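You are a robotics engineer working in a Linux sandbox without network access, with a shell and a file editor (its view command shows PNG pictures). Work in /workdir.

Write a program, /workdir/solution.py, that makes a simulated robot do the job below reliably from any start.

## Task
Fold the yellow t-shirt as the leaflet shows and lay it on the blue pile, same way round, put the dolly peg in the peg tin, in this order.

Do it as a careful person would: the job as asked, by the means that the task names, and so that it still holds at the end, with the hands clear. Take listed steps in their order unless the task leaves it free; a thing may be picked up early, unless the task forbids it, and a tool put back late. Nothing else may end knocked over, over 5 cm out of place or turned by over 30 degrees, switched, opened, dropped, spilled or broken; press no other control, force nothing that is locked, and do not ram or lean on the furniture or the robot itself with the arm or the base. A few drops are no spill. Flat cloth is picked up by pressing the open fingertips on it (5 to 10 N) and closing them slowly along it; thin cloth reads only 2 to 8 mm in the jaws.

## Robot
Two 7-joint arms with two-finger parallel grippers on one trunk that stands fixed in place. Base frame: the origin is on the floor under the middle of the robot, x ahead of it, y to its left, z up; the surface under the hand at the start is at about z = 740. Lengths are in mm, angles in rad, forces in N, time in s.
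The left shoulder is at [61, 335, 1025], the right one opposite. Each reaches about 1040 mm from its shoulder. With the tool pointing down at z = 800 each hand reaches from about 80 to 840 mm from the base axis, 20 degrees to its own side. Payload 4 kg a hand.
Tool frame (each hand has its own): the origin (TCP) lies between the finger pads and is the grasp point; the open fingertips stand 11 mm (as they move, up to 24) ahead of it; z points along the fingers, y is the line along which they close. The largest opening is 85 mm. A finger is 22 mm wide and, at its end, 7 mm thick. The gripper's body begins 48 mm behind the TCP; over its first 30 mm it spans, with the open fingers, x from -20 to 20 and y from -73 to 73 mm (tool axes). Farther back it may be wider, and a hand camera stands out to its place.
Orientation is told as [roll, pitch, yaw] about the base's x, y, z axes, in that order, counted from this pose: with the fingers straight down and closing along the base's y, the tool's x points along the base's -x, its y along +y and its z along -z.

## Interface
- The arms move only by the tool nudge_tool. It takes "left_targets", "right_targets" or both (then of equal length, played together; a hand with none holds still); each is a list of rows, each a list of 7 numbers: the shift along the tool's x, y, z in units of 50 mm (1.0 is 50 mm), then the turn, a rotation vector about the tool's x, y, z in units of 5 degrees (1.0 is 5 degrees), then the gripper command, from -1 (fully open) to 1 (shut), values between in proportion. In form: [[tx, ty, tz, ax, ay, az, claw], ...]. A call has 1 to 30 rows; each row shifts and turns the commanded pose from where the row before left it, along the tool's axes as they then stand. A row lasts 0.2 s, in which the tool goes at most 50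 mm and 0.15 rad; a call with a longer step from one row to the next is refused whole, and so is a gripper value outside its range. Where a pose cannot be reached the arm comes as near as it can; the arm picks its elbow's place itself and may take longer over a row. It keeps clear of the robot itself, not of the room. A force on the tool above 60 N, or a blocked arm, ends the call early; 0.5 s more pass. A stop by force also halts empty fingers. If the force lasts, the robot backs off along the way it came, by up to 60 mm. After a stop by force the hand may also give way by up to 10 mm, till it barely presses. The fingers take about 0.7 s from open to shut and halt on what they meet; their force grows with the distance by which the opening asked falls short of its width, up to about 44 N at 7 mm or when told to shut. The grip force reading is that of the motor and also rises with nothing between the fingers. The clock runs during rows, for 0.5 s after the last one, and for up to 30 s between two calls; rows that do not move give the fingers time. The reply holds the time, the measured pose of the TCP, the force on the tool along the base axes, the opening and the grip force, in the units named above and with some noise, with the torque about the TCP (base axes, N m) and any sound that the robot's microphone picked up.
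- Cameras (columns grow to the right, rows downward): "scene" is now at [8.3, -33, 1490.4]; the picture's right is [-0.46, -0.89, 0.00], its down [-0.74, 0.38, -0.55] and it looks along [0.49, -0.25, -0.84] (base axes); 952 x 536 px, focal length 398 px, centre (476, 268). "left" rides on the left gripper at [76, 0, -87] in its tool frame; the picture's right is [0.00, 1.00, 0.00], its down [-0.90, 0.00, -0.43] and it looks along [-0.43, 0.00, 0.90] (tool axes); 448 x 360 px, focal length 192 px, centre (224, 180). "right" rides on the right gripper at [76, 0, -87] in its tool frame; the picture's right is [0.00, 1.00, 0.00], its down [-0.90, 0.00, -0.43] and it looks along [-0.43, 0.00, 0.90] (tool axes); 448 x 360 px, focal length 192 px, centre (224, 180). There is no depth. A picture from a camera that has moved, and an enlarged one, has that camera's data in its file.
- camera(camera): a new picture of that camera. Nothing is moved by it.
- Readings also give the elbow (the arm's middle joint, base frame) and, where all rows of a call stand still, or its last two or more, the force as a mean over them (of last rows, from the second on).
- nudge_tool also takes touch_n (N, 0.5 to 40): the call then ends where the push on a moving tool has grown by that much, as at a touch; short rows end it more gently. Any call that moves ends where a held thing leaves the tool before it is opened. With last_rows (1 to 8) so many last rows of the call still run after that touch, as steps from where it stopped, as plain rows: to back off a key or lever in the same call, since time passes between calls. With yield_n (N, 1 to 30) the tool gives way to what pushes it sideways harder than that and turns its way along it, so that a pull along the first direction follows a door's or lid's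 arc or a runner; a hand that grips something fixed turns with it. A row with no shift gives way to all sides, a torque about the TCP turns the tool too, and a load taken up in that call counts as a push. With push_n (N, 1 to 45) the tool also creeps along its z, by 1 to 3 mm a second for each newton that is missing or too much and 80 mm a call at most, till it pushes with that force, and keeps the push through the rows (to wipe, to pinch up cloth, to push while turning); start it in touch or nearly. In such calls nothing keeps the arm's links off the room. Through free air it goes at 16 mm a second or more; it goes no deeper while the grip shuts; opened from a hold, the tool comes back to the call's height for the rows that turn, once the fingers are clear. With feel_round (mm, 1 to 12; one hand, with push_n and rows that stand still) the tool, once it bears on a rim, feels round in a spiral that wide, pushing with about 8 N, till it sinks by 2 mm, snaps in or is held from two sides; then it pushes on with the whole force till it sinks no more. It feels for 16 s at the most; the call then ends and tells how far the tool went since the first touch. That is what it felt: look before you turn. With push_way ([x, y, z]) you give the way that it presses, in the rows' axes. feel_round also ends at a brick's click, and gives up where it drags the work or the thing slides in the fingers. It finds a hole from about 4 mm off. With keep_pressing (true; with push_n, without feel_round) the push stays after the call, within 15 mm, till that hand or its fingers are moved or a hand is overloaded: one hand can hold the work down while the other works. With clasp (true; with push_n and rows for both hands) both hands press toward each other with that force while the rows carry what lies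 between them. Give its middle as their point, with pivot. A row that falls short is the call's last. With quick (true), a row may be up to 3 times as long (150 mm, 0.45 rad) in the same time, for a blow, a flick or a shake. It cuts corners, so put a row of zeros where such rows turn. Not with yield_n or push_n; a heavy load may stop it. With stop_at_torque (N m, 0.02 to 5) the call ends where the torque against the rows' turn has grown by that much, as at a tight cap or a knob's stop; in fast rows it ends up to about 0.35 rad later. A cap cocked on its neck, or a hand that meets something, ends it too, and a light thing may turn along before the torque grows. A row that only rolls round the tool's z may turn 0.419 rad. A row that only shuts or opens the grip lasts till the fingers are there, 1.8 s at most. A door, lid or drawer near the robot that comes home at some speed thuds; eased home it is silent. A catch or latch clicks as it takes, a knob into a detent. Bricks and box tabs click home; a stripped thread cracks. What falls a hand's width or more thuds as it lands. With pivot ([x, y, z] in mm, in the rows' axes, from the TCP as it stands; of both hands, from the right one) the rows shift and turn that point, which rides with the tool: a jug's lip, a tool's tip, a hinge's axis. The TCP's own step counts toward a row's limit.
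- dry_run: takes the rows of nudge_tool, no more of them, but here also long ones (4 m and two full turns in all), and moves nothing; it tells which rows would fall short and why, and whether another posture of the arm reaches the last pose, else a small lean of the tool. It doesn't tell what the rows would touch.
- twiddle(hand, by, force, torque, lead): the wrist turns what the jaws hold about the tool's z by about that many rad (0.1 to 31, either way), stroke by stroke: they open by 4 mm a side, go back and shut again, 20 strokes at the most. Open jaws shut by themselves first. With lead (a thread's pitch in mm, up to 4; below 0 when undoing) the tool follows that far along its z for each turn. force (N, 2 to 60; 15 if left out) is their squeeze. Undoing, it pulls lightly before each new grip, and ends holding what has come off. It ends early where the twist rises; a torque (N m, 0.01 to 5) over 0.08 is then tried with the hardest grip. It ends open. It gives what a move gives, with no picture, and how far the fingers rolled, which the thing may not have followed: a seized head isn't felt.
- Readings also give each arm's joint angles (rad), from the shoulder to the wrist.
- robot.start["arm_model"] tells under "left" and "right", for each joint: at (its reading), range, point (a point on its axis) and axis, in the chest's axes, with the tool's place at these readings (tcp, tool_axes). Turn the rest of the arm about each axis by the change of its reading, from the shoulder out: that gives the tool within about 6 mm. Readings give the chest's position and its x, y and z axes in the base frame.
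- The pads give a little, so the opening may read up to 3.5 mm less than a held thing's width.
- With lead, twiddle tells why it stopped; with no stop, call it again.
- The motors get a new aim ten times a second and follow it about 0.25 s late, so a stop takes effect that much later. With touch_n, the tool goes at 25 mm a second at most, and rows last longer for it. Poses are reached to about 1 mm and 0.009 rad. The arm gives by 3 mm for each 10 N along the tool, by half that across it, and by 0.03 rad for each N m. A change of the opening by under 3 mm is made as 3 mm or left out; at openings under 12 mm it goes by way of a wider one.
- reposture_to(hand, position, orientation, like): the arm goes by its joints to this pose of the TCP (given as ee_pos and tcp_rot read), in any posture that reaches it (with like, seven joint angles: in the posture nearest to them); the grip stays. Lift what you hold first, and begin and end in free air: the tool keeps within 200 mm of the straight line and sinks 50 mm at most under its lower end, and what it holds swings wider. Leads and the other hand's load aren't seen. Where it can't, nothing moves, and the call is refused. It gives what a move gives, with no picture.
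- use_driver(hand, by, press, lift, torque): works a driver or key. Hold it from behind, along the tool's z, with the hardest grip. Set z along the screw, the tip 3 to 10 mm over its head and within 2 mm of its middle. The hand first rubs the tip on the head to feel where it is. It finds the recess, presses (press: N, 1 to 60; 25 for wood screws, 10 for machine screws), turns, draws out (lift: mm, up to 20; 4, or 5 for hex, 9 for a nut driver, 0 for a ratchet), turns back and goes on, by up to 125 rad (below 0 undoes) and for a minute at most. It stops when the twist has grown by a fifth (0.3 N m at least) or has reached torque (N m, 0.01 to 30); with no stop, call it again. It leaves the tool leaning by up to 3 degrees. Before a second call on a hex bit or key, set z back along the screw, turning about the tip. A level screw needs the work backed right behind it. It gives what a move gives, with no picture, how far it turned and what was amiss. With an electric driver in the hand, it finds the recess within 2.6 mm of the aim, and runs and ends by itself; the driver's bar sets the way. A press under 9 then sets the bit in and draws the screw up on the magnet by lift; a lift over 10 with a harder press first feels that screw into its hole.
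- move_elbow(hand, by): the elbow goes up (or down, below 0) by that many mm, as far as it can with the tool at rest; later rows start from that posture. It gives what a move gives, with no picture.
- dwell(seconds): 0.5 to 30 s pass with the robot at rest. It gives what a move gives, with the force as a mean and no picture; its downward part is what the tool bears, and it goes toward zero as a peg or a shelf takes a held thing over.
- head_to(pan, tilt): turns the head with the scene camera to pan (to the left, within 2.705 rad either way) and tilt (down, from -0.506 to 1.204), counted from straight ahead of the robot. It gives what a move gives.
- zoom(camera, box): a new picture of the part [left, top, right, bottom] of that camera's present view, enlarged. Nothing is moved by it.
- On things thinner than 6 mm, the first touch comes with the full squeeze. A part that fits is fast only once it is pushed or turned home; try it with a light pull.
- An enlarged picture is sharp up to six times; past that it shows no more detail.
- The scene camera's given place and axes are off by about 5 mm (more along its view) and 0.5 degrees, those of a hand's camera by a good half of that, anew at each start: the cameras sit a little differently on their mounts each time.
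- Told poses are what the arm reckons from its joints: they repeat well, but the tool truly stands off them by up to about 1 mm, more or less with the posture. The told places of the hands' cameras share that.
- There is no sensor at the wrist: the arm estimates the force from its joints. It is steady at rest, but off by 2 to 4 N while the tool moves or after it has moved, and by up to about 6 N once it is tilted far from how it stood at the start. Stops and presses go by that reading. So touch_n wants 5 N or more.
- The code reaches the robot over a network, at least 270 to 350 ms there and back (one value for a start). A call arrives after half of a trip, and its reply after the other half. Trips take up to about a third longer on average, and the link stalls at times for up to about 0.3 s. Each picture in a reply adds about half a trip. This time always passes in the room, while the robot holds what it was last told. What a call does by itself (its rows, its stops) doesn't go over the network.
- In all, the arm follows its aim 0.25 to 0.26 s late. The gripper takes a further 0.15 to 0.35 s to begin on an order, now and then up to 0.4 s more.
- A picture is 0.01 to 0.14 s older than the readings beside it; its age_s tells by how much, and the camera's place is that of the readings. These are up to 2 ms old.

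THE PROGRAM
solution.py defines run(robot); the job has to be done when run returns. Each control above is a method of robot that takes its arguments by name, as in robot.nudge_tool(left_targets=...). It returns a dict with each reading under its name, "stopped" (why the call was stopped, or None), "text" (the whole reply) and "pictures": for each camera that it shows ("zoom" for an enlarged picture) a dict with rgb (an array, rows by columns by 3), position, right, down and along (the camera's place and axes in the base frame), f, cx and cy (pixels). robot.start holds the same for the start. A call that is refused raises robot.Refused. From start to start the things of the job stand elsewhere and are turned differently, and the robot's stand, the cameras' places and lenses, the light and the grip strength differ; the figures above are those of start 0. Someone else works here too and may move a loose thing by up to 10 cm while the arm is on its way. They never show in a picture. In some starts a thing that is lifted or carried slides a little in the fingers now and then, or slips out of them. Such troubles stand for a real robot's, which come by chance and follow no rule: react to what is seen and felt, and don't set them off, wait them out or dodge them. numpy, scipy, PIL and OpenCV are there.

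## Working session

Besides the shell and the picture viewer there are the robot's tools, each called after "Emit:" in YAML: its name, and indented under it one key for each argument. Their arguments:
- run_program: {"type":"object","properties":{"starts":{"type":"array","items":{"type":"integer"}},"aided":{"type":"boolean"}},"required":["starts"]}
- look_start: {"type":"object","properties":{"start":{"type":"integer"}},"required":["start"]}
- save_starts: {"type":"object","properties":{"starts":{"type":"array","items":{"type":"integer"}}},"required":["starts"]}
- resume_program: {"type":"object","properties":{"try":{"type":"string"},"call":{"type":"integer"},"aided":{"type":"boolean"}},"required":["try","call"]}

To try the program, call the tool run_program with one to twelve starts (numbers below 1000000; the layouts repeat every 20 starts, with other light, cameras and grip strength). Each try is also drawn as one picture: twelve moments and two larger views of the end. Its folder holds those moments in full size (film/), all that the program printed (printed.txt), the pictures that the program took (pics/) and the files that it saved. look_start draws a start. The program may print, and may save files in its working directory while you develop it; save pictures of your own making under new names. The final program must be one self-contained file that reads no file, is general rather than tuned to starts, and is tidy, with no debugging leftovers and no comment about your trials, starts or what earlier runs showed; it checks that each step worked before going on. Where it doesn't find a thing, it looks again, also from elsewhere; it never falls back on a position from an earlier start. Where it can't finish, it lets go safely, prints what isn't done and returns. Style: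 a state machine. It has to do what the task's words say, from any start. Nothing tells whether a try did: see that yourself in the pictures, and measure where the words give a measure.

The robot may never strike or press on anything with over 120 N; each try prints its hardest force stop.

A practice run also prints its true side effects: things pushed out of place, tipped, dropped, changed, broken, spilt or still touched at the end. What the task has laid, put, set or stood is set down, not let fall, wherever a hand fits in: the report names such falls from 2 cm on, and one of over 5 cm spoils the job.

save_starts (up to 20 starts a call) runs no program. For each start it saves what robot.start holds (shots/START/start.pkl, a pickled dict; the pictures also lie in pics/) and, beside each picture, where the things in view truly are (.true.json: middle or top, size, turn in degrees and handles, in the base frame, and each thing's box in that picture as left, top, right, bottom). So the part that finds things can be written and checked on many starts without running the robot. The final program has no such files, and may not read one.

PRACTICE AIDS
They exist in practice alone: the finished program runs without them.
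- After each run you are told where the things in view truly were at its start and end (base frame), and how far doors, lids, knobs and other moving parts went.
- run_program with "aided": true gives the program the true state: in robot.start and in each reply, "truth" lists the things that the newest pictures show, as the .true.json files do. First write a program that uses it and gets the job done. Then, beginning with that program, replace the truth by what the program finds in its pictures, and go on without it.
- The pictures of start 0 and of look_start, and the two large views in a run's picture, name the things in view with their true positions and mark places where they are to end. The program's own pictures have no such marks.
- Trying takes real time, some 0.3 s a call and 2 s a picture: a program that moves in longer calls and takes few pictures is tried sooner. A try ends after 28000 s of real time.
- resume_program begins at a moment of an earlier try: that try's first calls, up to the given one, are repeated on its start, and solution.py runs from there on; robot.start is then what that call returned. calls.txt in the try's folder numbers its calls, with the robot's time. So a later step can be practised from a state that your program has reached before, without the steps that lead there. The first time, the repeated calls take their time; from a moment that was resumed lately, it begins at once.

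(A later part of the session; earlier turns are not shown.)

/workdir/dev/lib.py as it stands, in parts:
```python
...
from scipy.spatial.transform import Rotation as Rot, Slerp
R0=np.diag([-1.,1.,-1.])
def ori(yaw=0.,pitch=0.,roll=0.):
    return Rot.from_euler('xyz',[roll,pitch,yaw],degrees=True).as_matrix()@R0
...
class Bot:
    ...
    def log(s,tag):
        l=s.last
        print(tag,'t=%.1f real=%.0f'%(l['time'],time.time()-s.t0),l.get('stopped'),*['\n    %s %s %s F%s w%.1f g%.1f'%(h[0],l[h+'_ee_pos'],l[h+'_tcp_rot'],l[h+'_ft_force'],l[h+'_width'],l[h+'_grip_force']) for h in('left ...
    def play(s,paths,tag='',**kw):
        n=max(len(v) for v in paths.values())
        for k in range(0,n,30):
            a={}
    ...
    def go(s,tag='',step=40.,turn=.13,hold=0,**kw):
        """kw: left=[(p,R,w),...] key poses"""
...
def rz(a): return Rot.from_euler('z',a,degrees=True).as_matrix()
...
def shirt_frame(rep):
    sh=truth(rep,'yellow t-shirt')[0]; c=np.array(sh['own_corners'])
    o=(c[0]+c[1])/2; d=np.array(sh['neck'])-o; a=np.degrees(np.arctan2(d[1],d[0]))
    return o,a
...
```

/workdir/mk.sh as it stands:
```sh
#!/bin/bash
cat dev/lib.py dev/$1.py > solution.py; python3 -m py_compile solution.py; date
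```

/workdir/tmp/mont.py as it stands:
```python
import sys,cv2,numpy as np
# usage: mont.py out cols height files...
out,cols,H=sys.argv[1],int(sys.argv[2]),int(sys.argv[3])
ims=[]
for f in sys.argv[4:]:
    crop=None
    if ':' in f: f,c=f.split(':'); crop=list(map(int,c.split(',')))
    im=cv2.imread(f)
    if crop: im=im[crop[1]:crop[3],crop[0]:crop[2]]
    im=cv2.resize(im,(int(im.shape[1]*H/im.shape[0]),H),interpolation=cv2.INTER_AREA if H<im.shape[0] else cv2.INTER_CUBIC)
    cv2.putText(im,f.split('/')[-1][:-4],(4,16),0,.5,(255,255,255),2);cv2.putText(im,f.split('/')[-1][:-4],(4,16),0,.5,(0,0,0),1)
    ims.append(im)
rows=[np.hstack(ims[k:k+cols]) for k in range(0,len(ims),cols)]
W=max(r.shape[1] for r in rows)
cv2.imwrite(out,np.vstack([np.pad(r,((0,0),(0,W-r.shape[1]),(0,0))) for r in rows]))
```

```bash
cd /workdir; ls runs runs/004*/pics; cat runs/00[456]*/printed.txt | cut -c1-300
```

```text
runs:
002_start19
003_start19
004_start15
004_start18
004_start19

runs/004_start15/pics:
000_left.json
000_left.png
000_right.json
000_right.png
000_scene.json
000_scene.png

runs/004_start18/pics:
000_left.json
000_left.png
000_right.json
000_right.png
000_scene.json
000_scene.png

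runs/004_start19/pics:
000_left.json
000_left.png
000_right.json
000_right.png
000_scene.json
000_scene.png
variant (30, 22, 25)
above t=2.9 real=3 None 
    l [614.1, 220.3, 833.2] [0.004, -0.002, -0.929] F[0.5, -0.2, 0.3] w37.2 g0.0 
    r [605.1, -87.2, 831.6] [0.002, -0.003, 0.997] F[-1.6, -0.7, 0.5] w37.2 g0.0
Traceback (most recent call last):
  File "solution.py", line 90, in run
    b.play({h:[(P[h]+Z(767),Q[h],w)]*3+[(P[h]+Z(767),Q[h],w*(1-i/6)) for i in range(1,7)]+[(P[h]+Z(767),Q[h],0)] for h in S},'pinch',push_n=7)
    ~~~~~~^^^^^^^^^^^^^^^^^^^^^^^^^^^^^^^^^^^^^^^^^^^^^^^^^^^^^^^^^^^^^^^^^^^^^^^^^^^^^^^^^^^^^^^^^^^^^^^^^^^^^^^^^^^^^^^^^^^^^^^^^^^^^^^^^^^^
  File "solution.py", line 27, in play
    s.last=s.r.nudge_tool(**a,**kw)
           ~~~~~~~~~~~~~~^^^^^^^^^^
Refused: row 1 steps farther than a row can; nothing moved
variant (30, 18, 0)
above t=3.6 real=3 None 
    l [606.3, 160.1, 866.3] [-0.004, -0.002, -1.003] F[1.7, 0.8, -0.3] w44.8 g0.0 
    r [599.9, -182.2, 878.6] [0.0, -0.003, 0.998] F[0.5, 0.0, -0.5] w44.8 g0.1
Traceback (most recent call last):
  File "solution.py", line 90, in run
    b.play({h:[(P[h]+Z(767),Q[h],w)]*3+[(P[h]+Z(767),Q[h],w*(1-i/6)) for i in range(1,7)]+[(P[h]+Z(767),Q[h],0)] for h in S},'pinch',push_n=7)
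    ~~~~~~^^^^^^^^^^^^^^^^^^^^^^^^^^^^^^^^^^^^^^^^^^^^^^^^^^^^^^^^^^^^^^^^^^^^^^^^^^^^^^^^^^^^^^^^^^^^^^^^^^^^^^^^^^^^^^^^^^^^^^^^^^^^^^^^^^^^
  File "solution.py", line 27, in play
    s.last=s.r.nudge_tool(**a,**kw)
           ~~~~~~~~~~~~~~^^^^^^^^^^
Refused: row 1 steps farther than a row can; nothing moved
variant (40, 30, 0)
above t=3.4 real=3 None 
    l [591.3, 195.3, 864.2] [0.007, 0.0, -1.021] F[-0.1, 2.6, 0.4] w52.8 g0.0 
    r [597.4, -136.8, 878.1] [0.004, -0.002, 1.044] F[0.8, -0.3, -0.4] w52.5 g0.1
Traceback (most recent call last):
  File "solution.py", line 90, in run
    b.play({h:[(P[h]+Z(767),Q[h],w)]*3+[(P[h]+Z(767),Q[h],w*(1-i/6)) for i in range(1,7)]+[(P[h]+Z(767),Q[h],0)] for h in S},'pinch',push_n=7)
    ~~~~~~^^^^^^^^^^^^^^^^^^^^^^^^^^^^^^^^^^^^^^^^^^^^^^^^^^^^^^^^^^^^^^^^^^^^^^^^^^^^^^^^^^^^^^^^^^^^^^^^^^^^^^^^^^^^^^^^^^^^^^^^^^^^^^^^^^^^
  File "solution.py", line 27, in play
    s.last=s.r.nudge_tool(**a,**kw)
           ~~~~~~~~~~~~~~^^^^^^^^^^
Refused: row 1 steps farther than a row can; nothing moved
```

```bash
cd /workdir; python3 - <<'E'
s=open('dev/lib.py').read()
s=s.replace("R0=np.diag","""import builtins
_LOG=open('log.txt','a')
def print(*a,**k): builtins.print(*a,file=_LOG,flush=True)
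R0=np.diag""",1)
s=s.replace("""        l=s.last
""","""        l=s.last
        ex=[x for x in l['text'].split('\\n') if not x.startswith(('left_','right_','time','chest','head','truth')) and 'joints allow' not in x]
        if ex: print('   TEXT',ex)
""",1)
open('dev/lib.py','w').write(s)
E
cat > dev/e4.py <<'E'
def run(robot):
    b=Bot(robot)
    o,a=shirt_frame(robot.start)
    w=40
    S={'left':1,'right':-1}
    P={};Q={}
    for h,s in S.items():
        P[h]=o+rz(a)@[390,s*145,0]; P[h][2]=0
        Q[h]=ori(a-s*90)
    Z=lambda z:np.array([0,0,z])
    b.go('above',**{h:[(P[h]+Z(800),Q[h],w),(P[h]+Z(767),Q[h],w)] for h in S},step=48,turn=.145)
    print(b.last['text'])
    b.last=robot.dwell(seconds=1.); b.log('dwell')
    print(b.last['text'])
E
./mk.sh e4
```

```text
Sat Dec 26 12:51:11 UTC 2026
```

Emit:
run_program:
  starts: [19]
  aided: true

```text
start 19: the program ran to its end; ended at 5 s after 2 calls; force stops 0; side effects: none; picture: runs/005_start19/film.png
truly, at the start (base frame, mm): yellow t-shirt middle [483.0, 37.0, 742.0], its own corners (two of the hem, then the upper outer ends) [[252.0, 203.0, 742.0], [252.0, -130.0, 742.0], [598.0, -216.0, 743.0], [598.0, 289.0, 743.0]], the middle of its top edge [686.0, 37.0, 742.0], 100% lying open; dolly peg middle [495.0, 409.0, 748.0], turned 167.0 degrees; peg tin top [615.0, -400.0, 744.0], turned -90.0 degrees; folded blue t-shirt middle [388.0, -406.0, 771.0], turned -88.0 degrees; peg tin middle [615.0, -400.0, 757.0], turned -90.0 degrees; folded blue t-shirt middle [386.0, -402.0, 750.0], turned -91.0 degrees; leaflet middle [862.0, 52.0, 873.0], turned -90.0 degrees
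truly, at the end (base frame, mm): yellow t-shirt middle [483.0, 37.0, 742.0], its own corners (two of the hem, then the upper outer ends) [[252.0, 203.0, 742.0], [252.0, -130.0, 742.0], [598.0, -216.0, 743.0], [598.0, 289.0, 743.0]], the middle of its top edge [686.0, 37.0, 742.0], 100% lying open; dolly peg middle [495.0, 409.0, 748.0], turned 167.0 degrees; peg tin top [615.0, -400.0, 744.0], turned -90.0 degrees; peg tin middle [615.0, -400.0, 757.0], turned -90.0 degrees; leaflet middle [862.0, 52.0, 873.0], turned -90.0 degrees; folded blue t-shirt middle [388.0, -406.0, 771.0], turned -88.0 degrees; folded blue t-shirt middle [386.0, -402.0, 750.0], turned -91.0 degrees
```

```bash
cd /workdir; ls runs/005*; cat runs/005*/log.txt | cut -c1-400
```

```text
calls.txt
film
film.png
log.txt
pics
printed.txt
solution.py
   TEXT ['left hand out of reach, approached as far as the arm can: row 8 (row 8: joint 7 at its end (1 is at the shoulder); short by 18.0 mm and 0.122 rad)', 'right hand out of reach, approached as far as the arm can: row 8 (row 8: joint 7 at its end (1 is at the shoulder); short by 17.0 mm and 0.105 rad)']
above t=3.4 real=3 None 
    l [591.3, 195.3, 864.2] [0.007, 0.0, -1.021] F[-0.1, 2.6, 0.4] w52.8 g0.0 
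    r [597.4, -136.8, 878.1] [0.004, -0.002, 1.044] F[0.8, -0.3, -0.4] w52.5 g0.1
time: 3.4
left_ee_pos: [591.3, 195.3, 864.2]
left_tcp_rot: [0.007, 0.0, -1.021]
left_ft_force: [-0.1, 2.6, 0.4]
left_moment: [-0.44, 0.04, -0.05]
left_width: 52.8
left_grip_force: 0.0
left_joint angles: [-0.278, 1.494, -1.902, 1.374, 1.566, 1.911, 3.054]
left_elbow: [459.0, 458.0, 1062.9]
left hand out of reach, approached as far as the arm can: row 8 (row 8: joint 7 at its end (1 is at the shoulder); short by 18.0 mm and 0.122 rad)
right_ee_pos: [597.4, -136.8, 878.1]
right_tcp_rot: [0.004, -0.002, 1.044]
right_ft_force: [0.8, -0.3, -0.4]
right_moment: [0.04, 0.05, 0.14]
right_width: 52.5
right_grip_force: 0.1
right_joint angles: [-0.145, 1.457, -1.887, 1.248, 1.559, 1.904, 3.06]
right_elbow: [470.9, -404.1, 1078.0]
right hand out of reach, approached as far as the arm can: row 8 (row 8: joint 7 at its end (1 is at the shoulder); short by 17.0 mm and 0.105 rad)
left joints allow a turn about the tool's z of: [0.0, -6.109]
right joints allow a turn about the tool's z of: [6.109, 0.0]
chest position: [0.1, -0.0, 1025.2]
chest axes: [[1.0, 0.0, 0.0], [0.0, 1.0, 0.0], [0.0, 0.0, 1.0]]
head pan, tilt: [0.211, 1.147]
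dwell t=5.3 real=5 None 
    l [591.4, 195.4, 864.3] [0.007, 0.0, -1.021] F[0.0, 2.5, 0.4] w52.8 g0.0 
    r [597.5, -136.9, 878.2] [0.004, -0.002, 1.044] F[0.7, -0.3, -0.4] w52.5 g0.0
time: 5.3
left_ee_pos: [591.4, 195.4, 864.3]
left_tcp_rot: [0.007, 0.0, -1.021]
left_ft_force: [0.0, 2.5, 0.4]
left_mean force: [-0.02, 2.55, 0.37]
left_moment: [-0.44, 0.05, -0.07]
left_width: 52.8
left_grip_force: 0.0
left_joint angles: [-0.278, 1.494, -1.902, 1.374, 1.566, 1.911, 3.054]
left_elbow: [459.0, 458.0, 1062.9]
right_ee_pos: [597.5, -136.9, 878.2]
right_tcp_rot: [0.004, -0.002, 1.044]
right_ft_force: [0.7, -0.3, -0.4]
right_mean force: [0.75, -0.37, -0.45]
right_moment: [0.05, 0.04, 0.14]
right_width: 52.5
right_grip_force: 0.0
right_joint angles: [-0.145, 1.457, -1.887, 1.248, 1.559, 1.904, 3.06]
right_elbow: [470.9, -404.1, 1078.0]
chest position: [0.1, -0.0, 1025.2]
chest axes: [[1.0, 0.0, 0.0], [0.0, 1.0, 0.0], [0.0, 0.0, 1.0]]
head pan, tilt: [0.211, 1.147]
```

```bash
cd /workdir; sed -i 's/-s\*90/+s*90/g' dev/e3.py; ./mk.sh e3
```

```text
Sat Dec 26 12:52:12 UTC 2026
```

Emit:
run_program:
  starts: [19,18,15]
  aided: true

```text
start 19: the program ran to its end; ended at 31 s after 13 calls; force stops 0; side effects: none; picture: runs/006_start19/film.png
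truly, at the start (base frame, mm): yellow t-shirt middle [483.0, 37.0, 742.0], its own corners (two of the hem, then the upper outer ends) [[252.0, 203.0, 742.0], [252.0, -130.0, 742.0], [598.0, -216.0, 743.0], [598.0, 289.0, 743.0]], the middle of its top edge [686.0, 37.0, 742.0], 100% lying open; dolly peg middle [495.0, 409.0, 748.0], turned 167.0 degrees; peg tin top [615.0, -400.0, 744.0], turned -90.0 degrees; folded blue t-shirt middle [388.0, -406.0, 771.0], turned -88.0 degrees; peg tin middle [615.0, -400.0, 757.0], turned -90.0 degrees; folded blue t-shirt middle [386.0, -402.0, 750.0], turned -91.0 degrees; leaflet middle [862.0, 52.0, 873.0], turned -90.0 degrees
truly, at the end (base frame, mm): yellow t-shirt middle [463.0, 43.0, 745.0], its own corners (two of the hem, then the upper outer ends) [[690.0, 197.0, 742.0], [678.0, -128.0, 748.0], [378.0, -141.0, 741.0], [381.0, 205.0, 741.0]], the middle of its top edge [268.0, 51.0, 742.0], 94% lying open; dolly peg middle [495.0, 409.0, 748.0], turned 167.0 degrees; peg tin top [615.0, -400.0, 744.0], turned -90.0 degrees; folded blue t-shirt middle [386.0, -402.0, 750.0], turned -91.0 degrees; folded blue t-shirt middle [388.0, -406.0, 771.0], turned -88.0 degrees; peg tin middle [615.0, -400.0, 757.0], turned -90.0 degrees

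start 18: the program ran to its end; ended at 36 s after 13 calls; force stops 0; side effects: none; picture: runs/006_start18/film.png
truly, at the start (base frame, mm): yellow t-shirt middle [497.0, -7.0, 742.0], its own corners (two of the hem, then the upper outer ends) [[266.0, 159.0, 742.0], [266.0, -174.0, 742.0], [612.0, -260.0, 743.0], [612.0, 245.0, 743.0]], the middle of its top edge [700.0, -7.0, 742.0], 100% lying open; dolly peg middle [459.0, 395.0, 748.0], turned -46.0 degrees; peg tin top [615.0, -400.0, 744.0], turned -90.0 degrees; folded blue t-shirt middle [380.0, -356.0, 771.0], turned -90.0 degrees; folded blue t-shirt middle [379.0, -354.0, 750.0], turned -93.0 degrees; peg tin middle [615.0, -400.0, 757.0], turned -90.0 degrees; leaflet middle [879.0, 7.0, 873.0], turned -90.0 degrees
truly, at the end (base frame, mm): yellow t-shirt middle [464.0, 0.0, 744.0], its own corners (two of the hem, then the upper outer ends) [[689.0, 165.0, 742.0], [691.0, -155.0, 753.0], [390.0, -200.0, 741.0], [369.0, 162.0, 741.0]], the middle of its top edge [268.0, -5.0, 743.0], 96% lying open; dolly peg middle [459.0, 395.0, 748.0], turned -46.0 degrees; peg tin top [615.0, -400.0, 744.0], turned -90.0 degrees; folded blue t-shirt middle [380.0, -356.0, 771.0], turned -90.0 degrees; folded blue t-shirt middle [379.0, -354.0, 750.0], turned -93.0 degrees; peg tin middle [615.0, -400.0, 757.0], turned -90.0 degrees

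start 15: the program ran to its end; ended at 35 s after 13 calls; force stops 0; side effects: none; picture: runs/006_start15/film.png
truly, at the start (base frame, mm): yellow t-shirt middle [466.0, 60.0, 742.0], its own corners (two of the hem, then the upper outer ends) [[235.0, 226.0, 742.0], [235.0, -107.0, 742.0], [581.0, -193.0, 743.0], [581.0, 312.0, 743.0]], the middle of its top edge [669.0, 60.0, 742.0], 100% lying open; dolly peg middle [367.0, 401.0, 748.0], turned -172.0 degrees; peg tin top [565.0, -350.0, 744.0], turned -90.0 degrees; folded blue t-shirt middle [367.0, -334.0, 771.0], turned -69.0 degrees; folded blue t-shirt middle [365.0, -330.0, 750.0], turned -72.0 degrees; peg tin middle [565.0, -350.0, 757.0], turned -90.0 degrees; leaflet middle [816.0, -55.0, 873.0], turned -91.0 degrees
truly, at the end (base frame, mm): yellow t-shirt middle [471.0, 63.0, 743.0], its own corners (two of the hem, then the upper outer ends) [[701.0, 220.0, 748.0], [692.0, -93.0, 742.0], [362.0, -176.0, 743.0], [360.0, 310.0, 747.0]], the middle of its top edge [278.0, 64.0, 742.0], 100% lying open; dolly peg middle [367.0, 401.0, 748.0], turned -172.0 degrees; folded blue t-shirt middle [365.0, -330.0, 750.0], turned -72.0 degrees; folded blue t-shirt middle [367.0, -334.0, 771.0], turned -69.0 degrees; peg tin middle [565.0, -350.0, 757.0], turned -90.0 degrees
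```

```bash
cd /workdir; ls runs/006_start19/pics | grep png | xargs; cat runs/006_start19/log.txt | cut -c1-300; grep -h -E 'TEXT|TRUTH|^up' runs/006_start1[58]/log.txt | cut -c1-400
```

```text
000_left.png 000_right.png 000_scene.png 004_left.png 007_scene.png 009_scene.png 011_left.png 015_zoom.png 016_scene.png
variant (40, 30, 0)
above t=3.2 real=6 None 
    l [641.6, 182.6, 767.7] [-0.002, -0.003, 1.575] F[0.9, 1.0, 1.1] w40.0 g0.0 
    r [641.9, -108.6, 766.5] [0.002, -0.002, -1.571] F[1.0, 1.6, 0.2] w39.5 g0.1
pinch t=11.7 real=63 None 
    l [642.1, 180.9, 765.1] [0.0, 0.004, 1.573] F[0.7, 0.0, 6.1] w6.0 g4.2 
    r [643.6, -106.3, 767.3] [0.002, 0.003, -1.564] F[-1.3, 0.3, 7.3] w3.2 g35.0
lift t=17.1 real=99 None 
    l [722.0, 184.1, 1175.6] [-1.044, 0.0, 1.571] F[1.3, 0.2, 0.4] w3.2 g35.0 
    r [722.9, -112.2, 1174.3] [1.039, -0.002, -1.574] F[0.1, 0.3, -2.9] w3.2 g35.0
lay t=20.8 real=121 None 
    l [502.2, 185.9, 960.0] [-0.621, 0.002, 1.571] F[2.3, -0.2, -0.5] w2.8 g34.8 
    r [502.3, -111.6, 958.9] [0.616, 0.003, -1.571] F[-0.2, 1.2, -1.5] w3.2 g34.3
   TEXT ['left hand out of reach, approached as far as the arm can: row 9 (row 9: joint 4 at its end (1 is at the shoulder); short by 25.0 mm and 0.035 rad)']
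lay t=25.8 real=151 None 
    l [339.7, 185.1, 812.6] [-0.37, -0.003, 1.567] F[0.8, 0.8, 0.5] w2.8 g35.0 
    r [322.2, -111.0, 796.1] [0.352, -0.005, -1.574] F[0.8, 1.6, -0.5] w2.8 g34.4
   TEXT ['left hand out of reach, approached as far as the arm can: row 1 (row 1: joint 4 at its end (1 is at the shoulder); short by 35.0 mm and 0.017 rad)']
open t=28.1 real=163 None 
    l [339.2, 185.1, 811.7] [-0.372, -0.003, 1.567] F[1.3, 0.1, -1.7] w22.8 g0.0 
    r [301.6, -112.0, 782.4] [0.346, -0.002, -1.571] F[0.4, -0.1, -0.8] w23.2 g0.1
   TEXT ['left hand out of reach, approached as far as the arm can: row 1 (row 1: joint 4 at its end (1 is at the shoulder); short by 31.0 mm and 0.0 rad)']
up t=29.9 real=169 None 
    l [336.2, 184.5, 813.7] [-0.361, -0.011, 1.567] F[1.8, 0.4, -1.5] w44.8 g0.0 
    r [287.2, -111.2, 806.6] [0.346, -0.002, -1.571] F[-0.7, -0.3, -0.8] w44.8 g0.0
TRUTH {'name': 'yellow t-shirt', 'centre': [463.0, 43.0, 745.0], 'corners': [[328.0, -139.0, 744.0], [678.0, -128.0, 748.0], [690.0, 197.0, 742.0], [339.0, 236.0, 747.0]], 'top_z': 765.0, 'own_corners': [[690.0, 197.0, 742.0], [678.0, -128.0, 748.0], [378.0, -141.0, 741.0], [381.0, 205.0, 741.0]], '
   TEXT ['left hand out of reach, approached as far as the arm can: row 7 (row 7: joint 4 at its end (1 is at the shoulder); short by 11.0 mm and 0.0 rad)']
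   TEXT ['left hand out of reach, approached as far as the arm can: row 1 (row 1: joint 4 at its end (1 is at the shoulder); short by 35.0 mm and 0.017 rad)']
   TEXT ['left hand out of reach, approached as far as the arm can: row 1 (row 1: joint 4 at its end (1 is at the shoulder); short by 29.0 mm and 0.0 rad)']
up t=33.3 real=270 None 
TRUTH {'name': 'yellow t-shirt', 'centre': [471.0, 63.0, 743.0], 'corners': [[362.0, -176.0, 743.0], [696.0, -97.0, 751.0], [701.0, 220.0, 748.0], [360.0, 310.0, 747.0]], 'top_z': 758.0, 'own_corners': [[701.0, 220.0, 748.0], [692.0, -93.0, 742.0], [362.0, -176.0, 743.0], [360.0, 310.0, 747.0]], 'lies_open': 1.0, 'neck': [278.0, 64.0, 742.0]}
   TEXT ['right hand out of reach, approached as far as the arm can: row 11 (row 11: joint 4 at its end (1 is at the shoulder); short by 22.0 mm and 0.0 rad)']
   TEXT ['right hand out of reach, approached as far as the arm can: row 1 (row 1: joint 4 at its end (1 is at the shoulder); short by 22.0 mm and 0.0 rad)']
up t=35.0 real=190 None 
TRUTH {'name': 'yellow t-shirt', 'centre': [464.0, 0.0, 744.0], 'corners': [[328.0, -184.0, 743.0], [691.0, -155.0, 753.0], [689.0, 165.0, 753.0], [316.0, 176.0, 754.0]], 'top_z': 768.0, 'own_corners': [[689.0, 165.0, 742.0], [691.0, -155.0, 753.0], [390.0, -200.0, 741.0], [369.0, 162.0, 741.0]], 'lies_open': 0.96, 'neck': [268.0, -5.0, 743.0]}
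```

```bash
cd /workdir/runs; python3 ../tmp/mont.py ../tmp/a.png 4 360 $(for s in 19 18 15; do echo 006_start$s/pics/004_left.png 006_start$s/pics/007_scene.png:280,0,720,400 006_start$s/pics/009_scene.png:280,0,720,400 006_start$s/pics/015_zoom.png; done); grep -A2 -h pinch 006_start1[58]/log.txt
```

```text
pinch t=12.1 real=58 None 
    l [629.4, 200.7, 766.1] [-0.002, 0.007, 1.999] F[0.5, -0.6, 6.0] w4.0 g19.9 
    r [628.9, -80.8, 766.6] [0.0, 0.007, -2.004] F[0.0, 0.2, 6.5] w4.8 g3.8
--
pinch t=11.3 real=61 None 
    l [662.6, 137.4, 766.4] [0.001, 0.004, 1.574] F[-1.6, 0.1, 7.5] w4.6 g6.1 
    r [663.7, -152.4, 766.3] [0.002, 0.005, -1.567] F[-0.4, 1.7, 6.9] w3.4 g4.9[ WARN:0@0.091] global loadsave.cpp:275 findDecoder imread_('006_start18/pics/015_zoom.png'): can't open/read file: check file path/integrity
Traceback (most recent call last):
  File "/workdir/runs/../tmp/mont.py", line 10, in <module>
    im=cv2.resize(im,(int(im.shape[1]*H/im.shape[0]),H),interpolation=cv2.INTER_AREA if H<im.shape[0] else cv2.INTER_CUBIC)
                          ^^^^^^^^
AttributeError: 'NoneType' object has no attribute 'shape'
```

View /workdir/tmp/a.png

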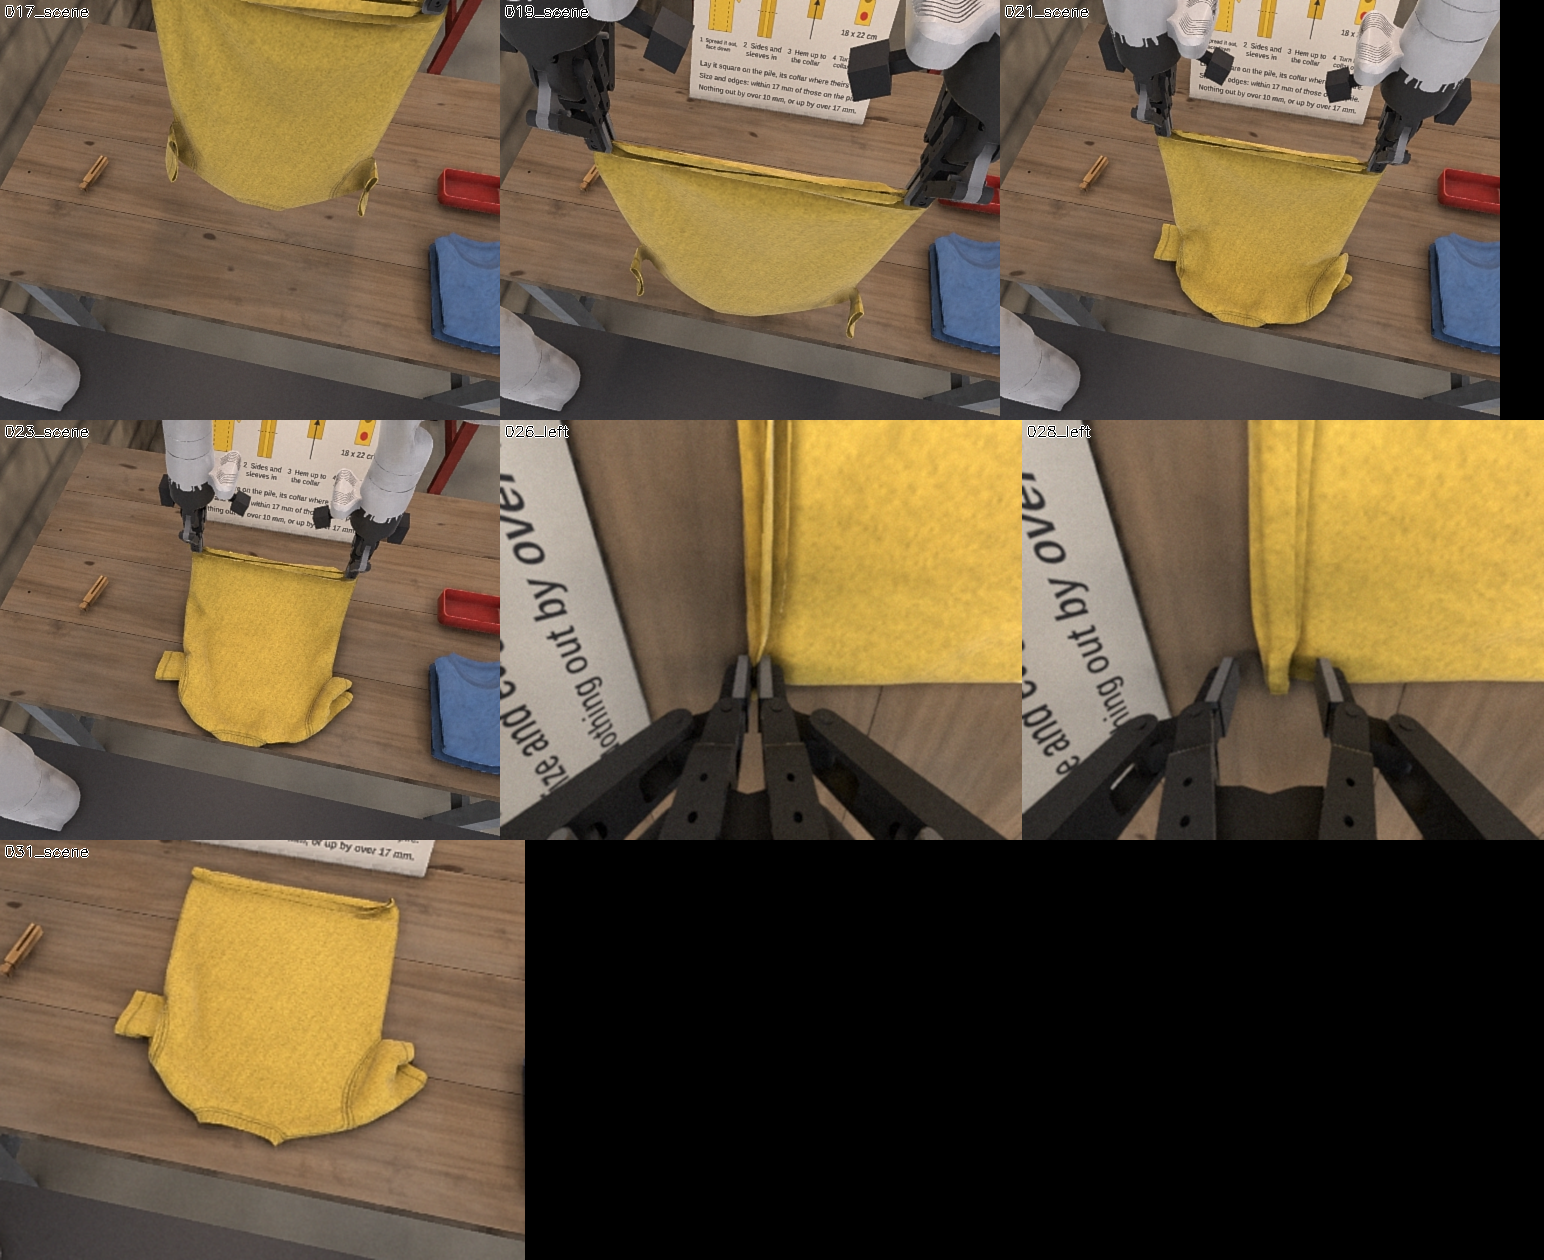

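```bash
cd /workdir/runs; rm ../tmp/a.png; python3 ../tmp/mont.py ../tmp/a.png 4 330 $(for s in 19 18 15; do echo 006_start$s/pics/004_left.png 006_start$s/pics/007_scene.png:280,0,720,400 006_start$s/pics/009_scene.png:280,0,720,400 006_start$s/pics/*_zoom.png; done); for s in 19 18 15; do stat -c '%y %n' 006_start$s/log.txt 006_start$s/solution.py; done
```

```text
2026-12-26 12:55:31.229679187 +0000 006_start19/log.txt
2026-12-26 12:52:38.407414747 +0000 006_start19/solution.py
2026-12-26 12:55:53.033680107 +0000 006_start18/log.txt
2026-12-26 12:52:38.969399388 +0000 006_start18/solution.py
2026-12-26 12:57:13.685683508 +0000 006_start15/log.txt
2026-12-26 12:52:39.052744878 +0000 006_start15/solution.py
```

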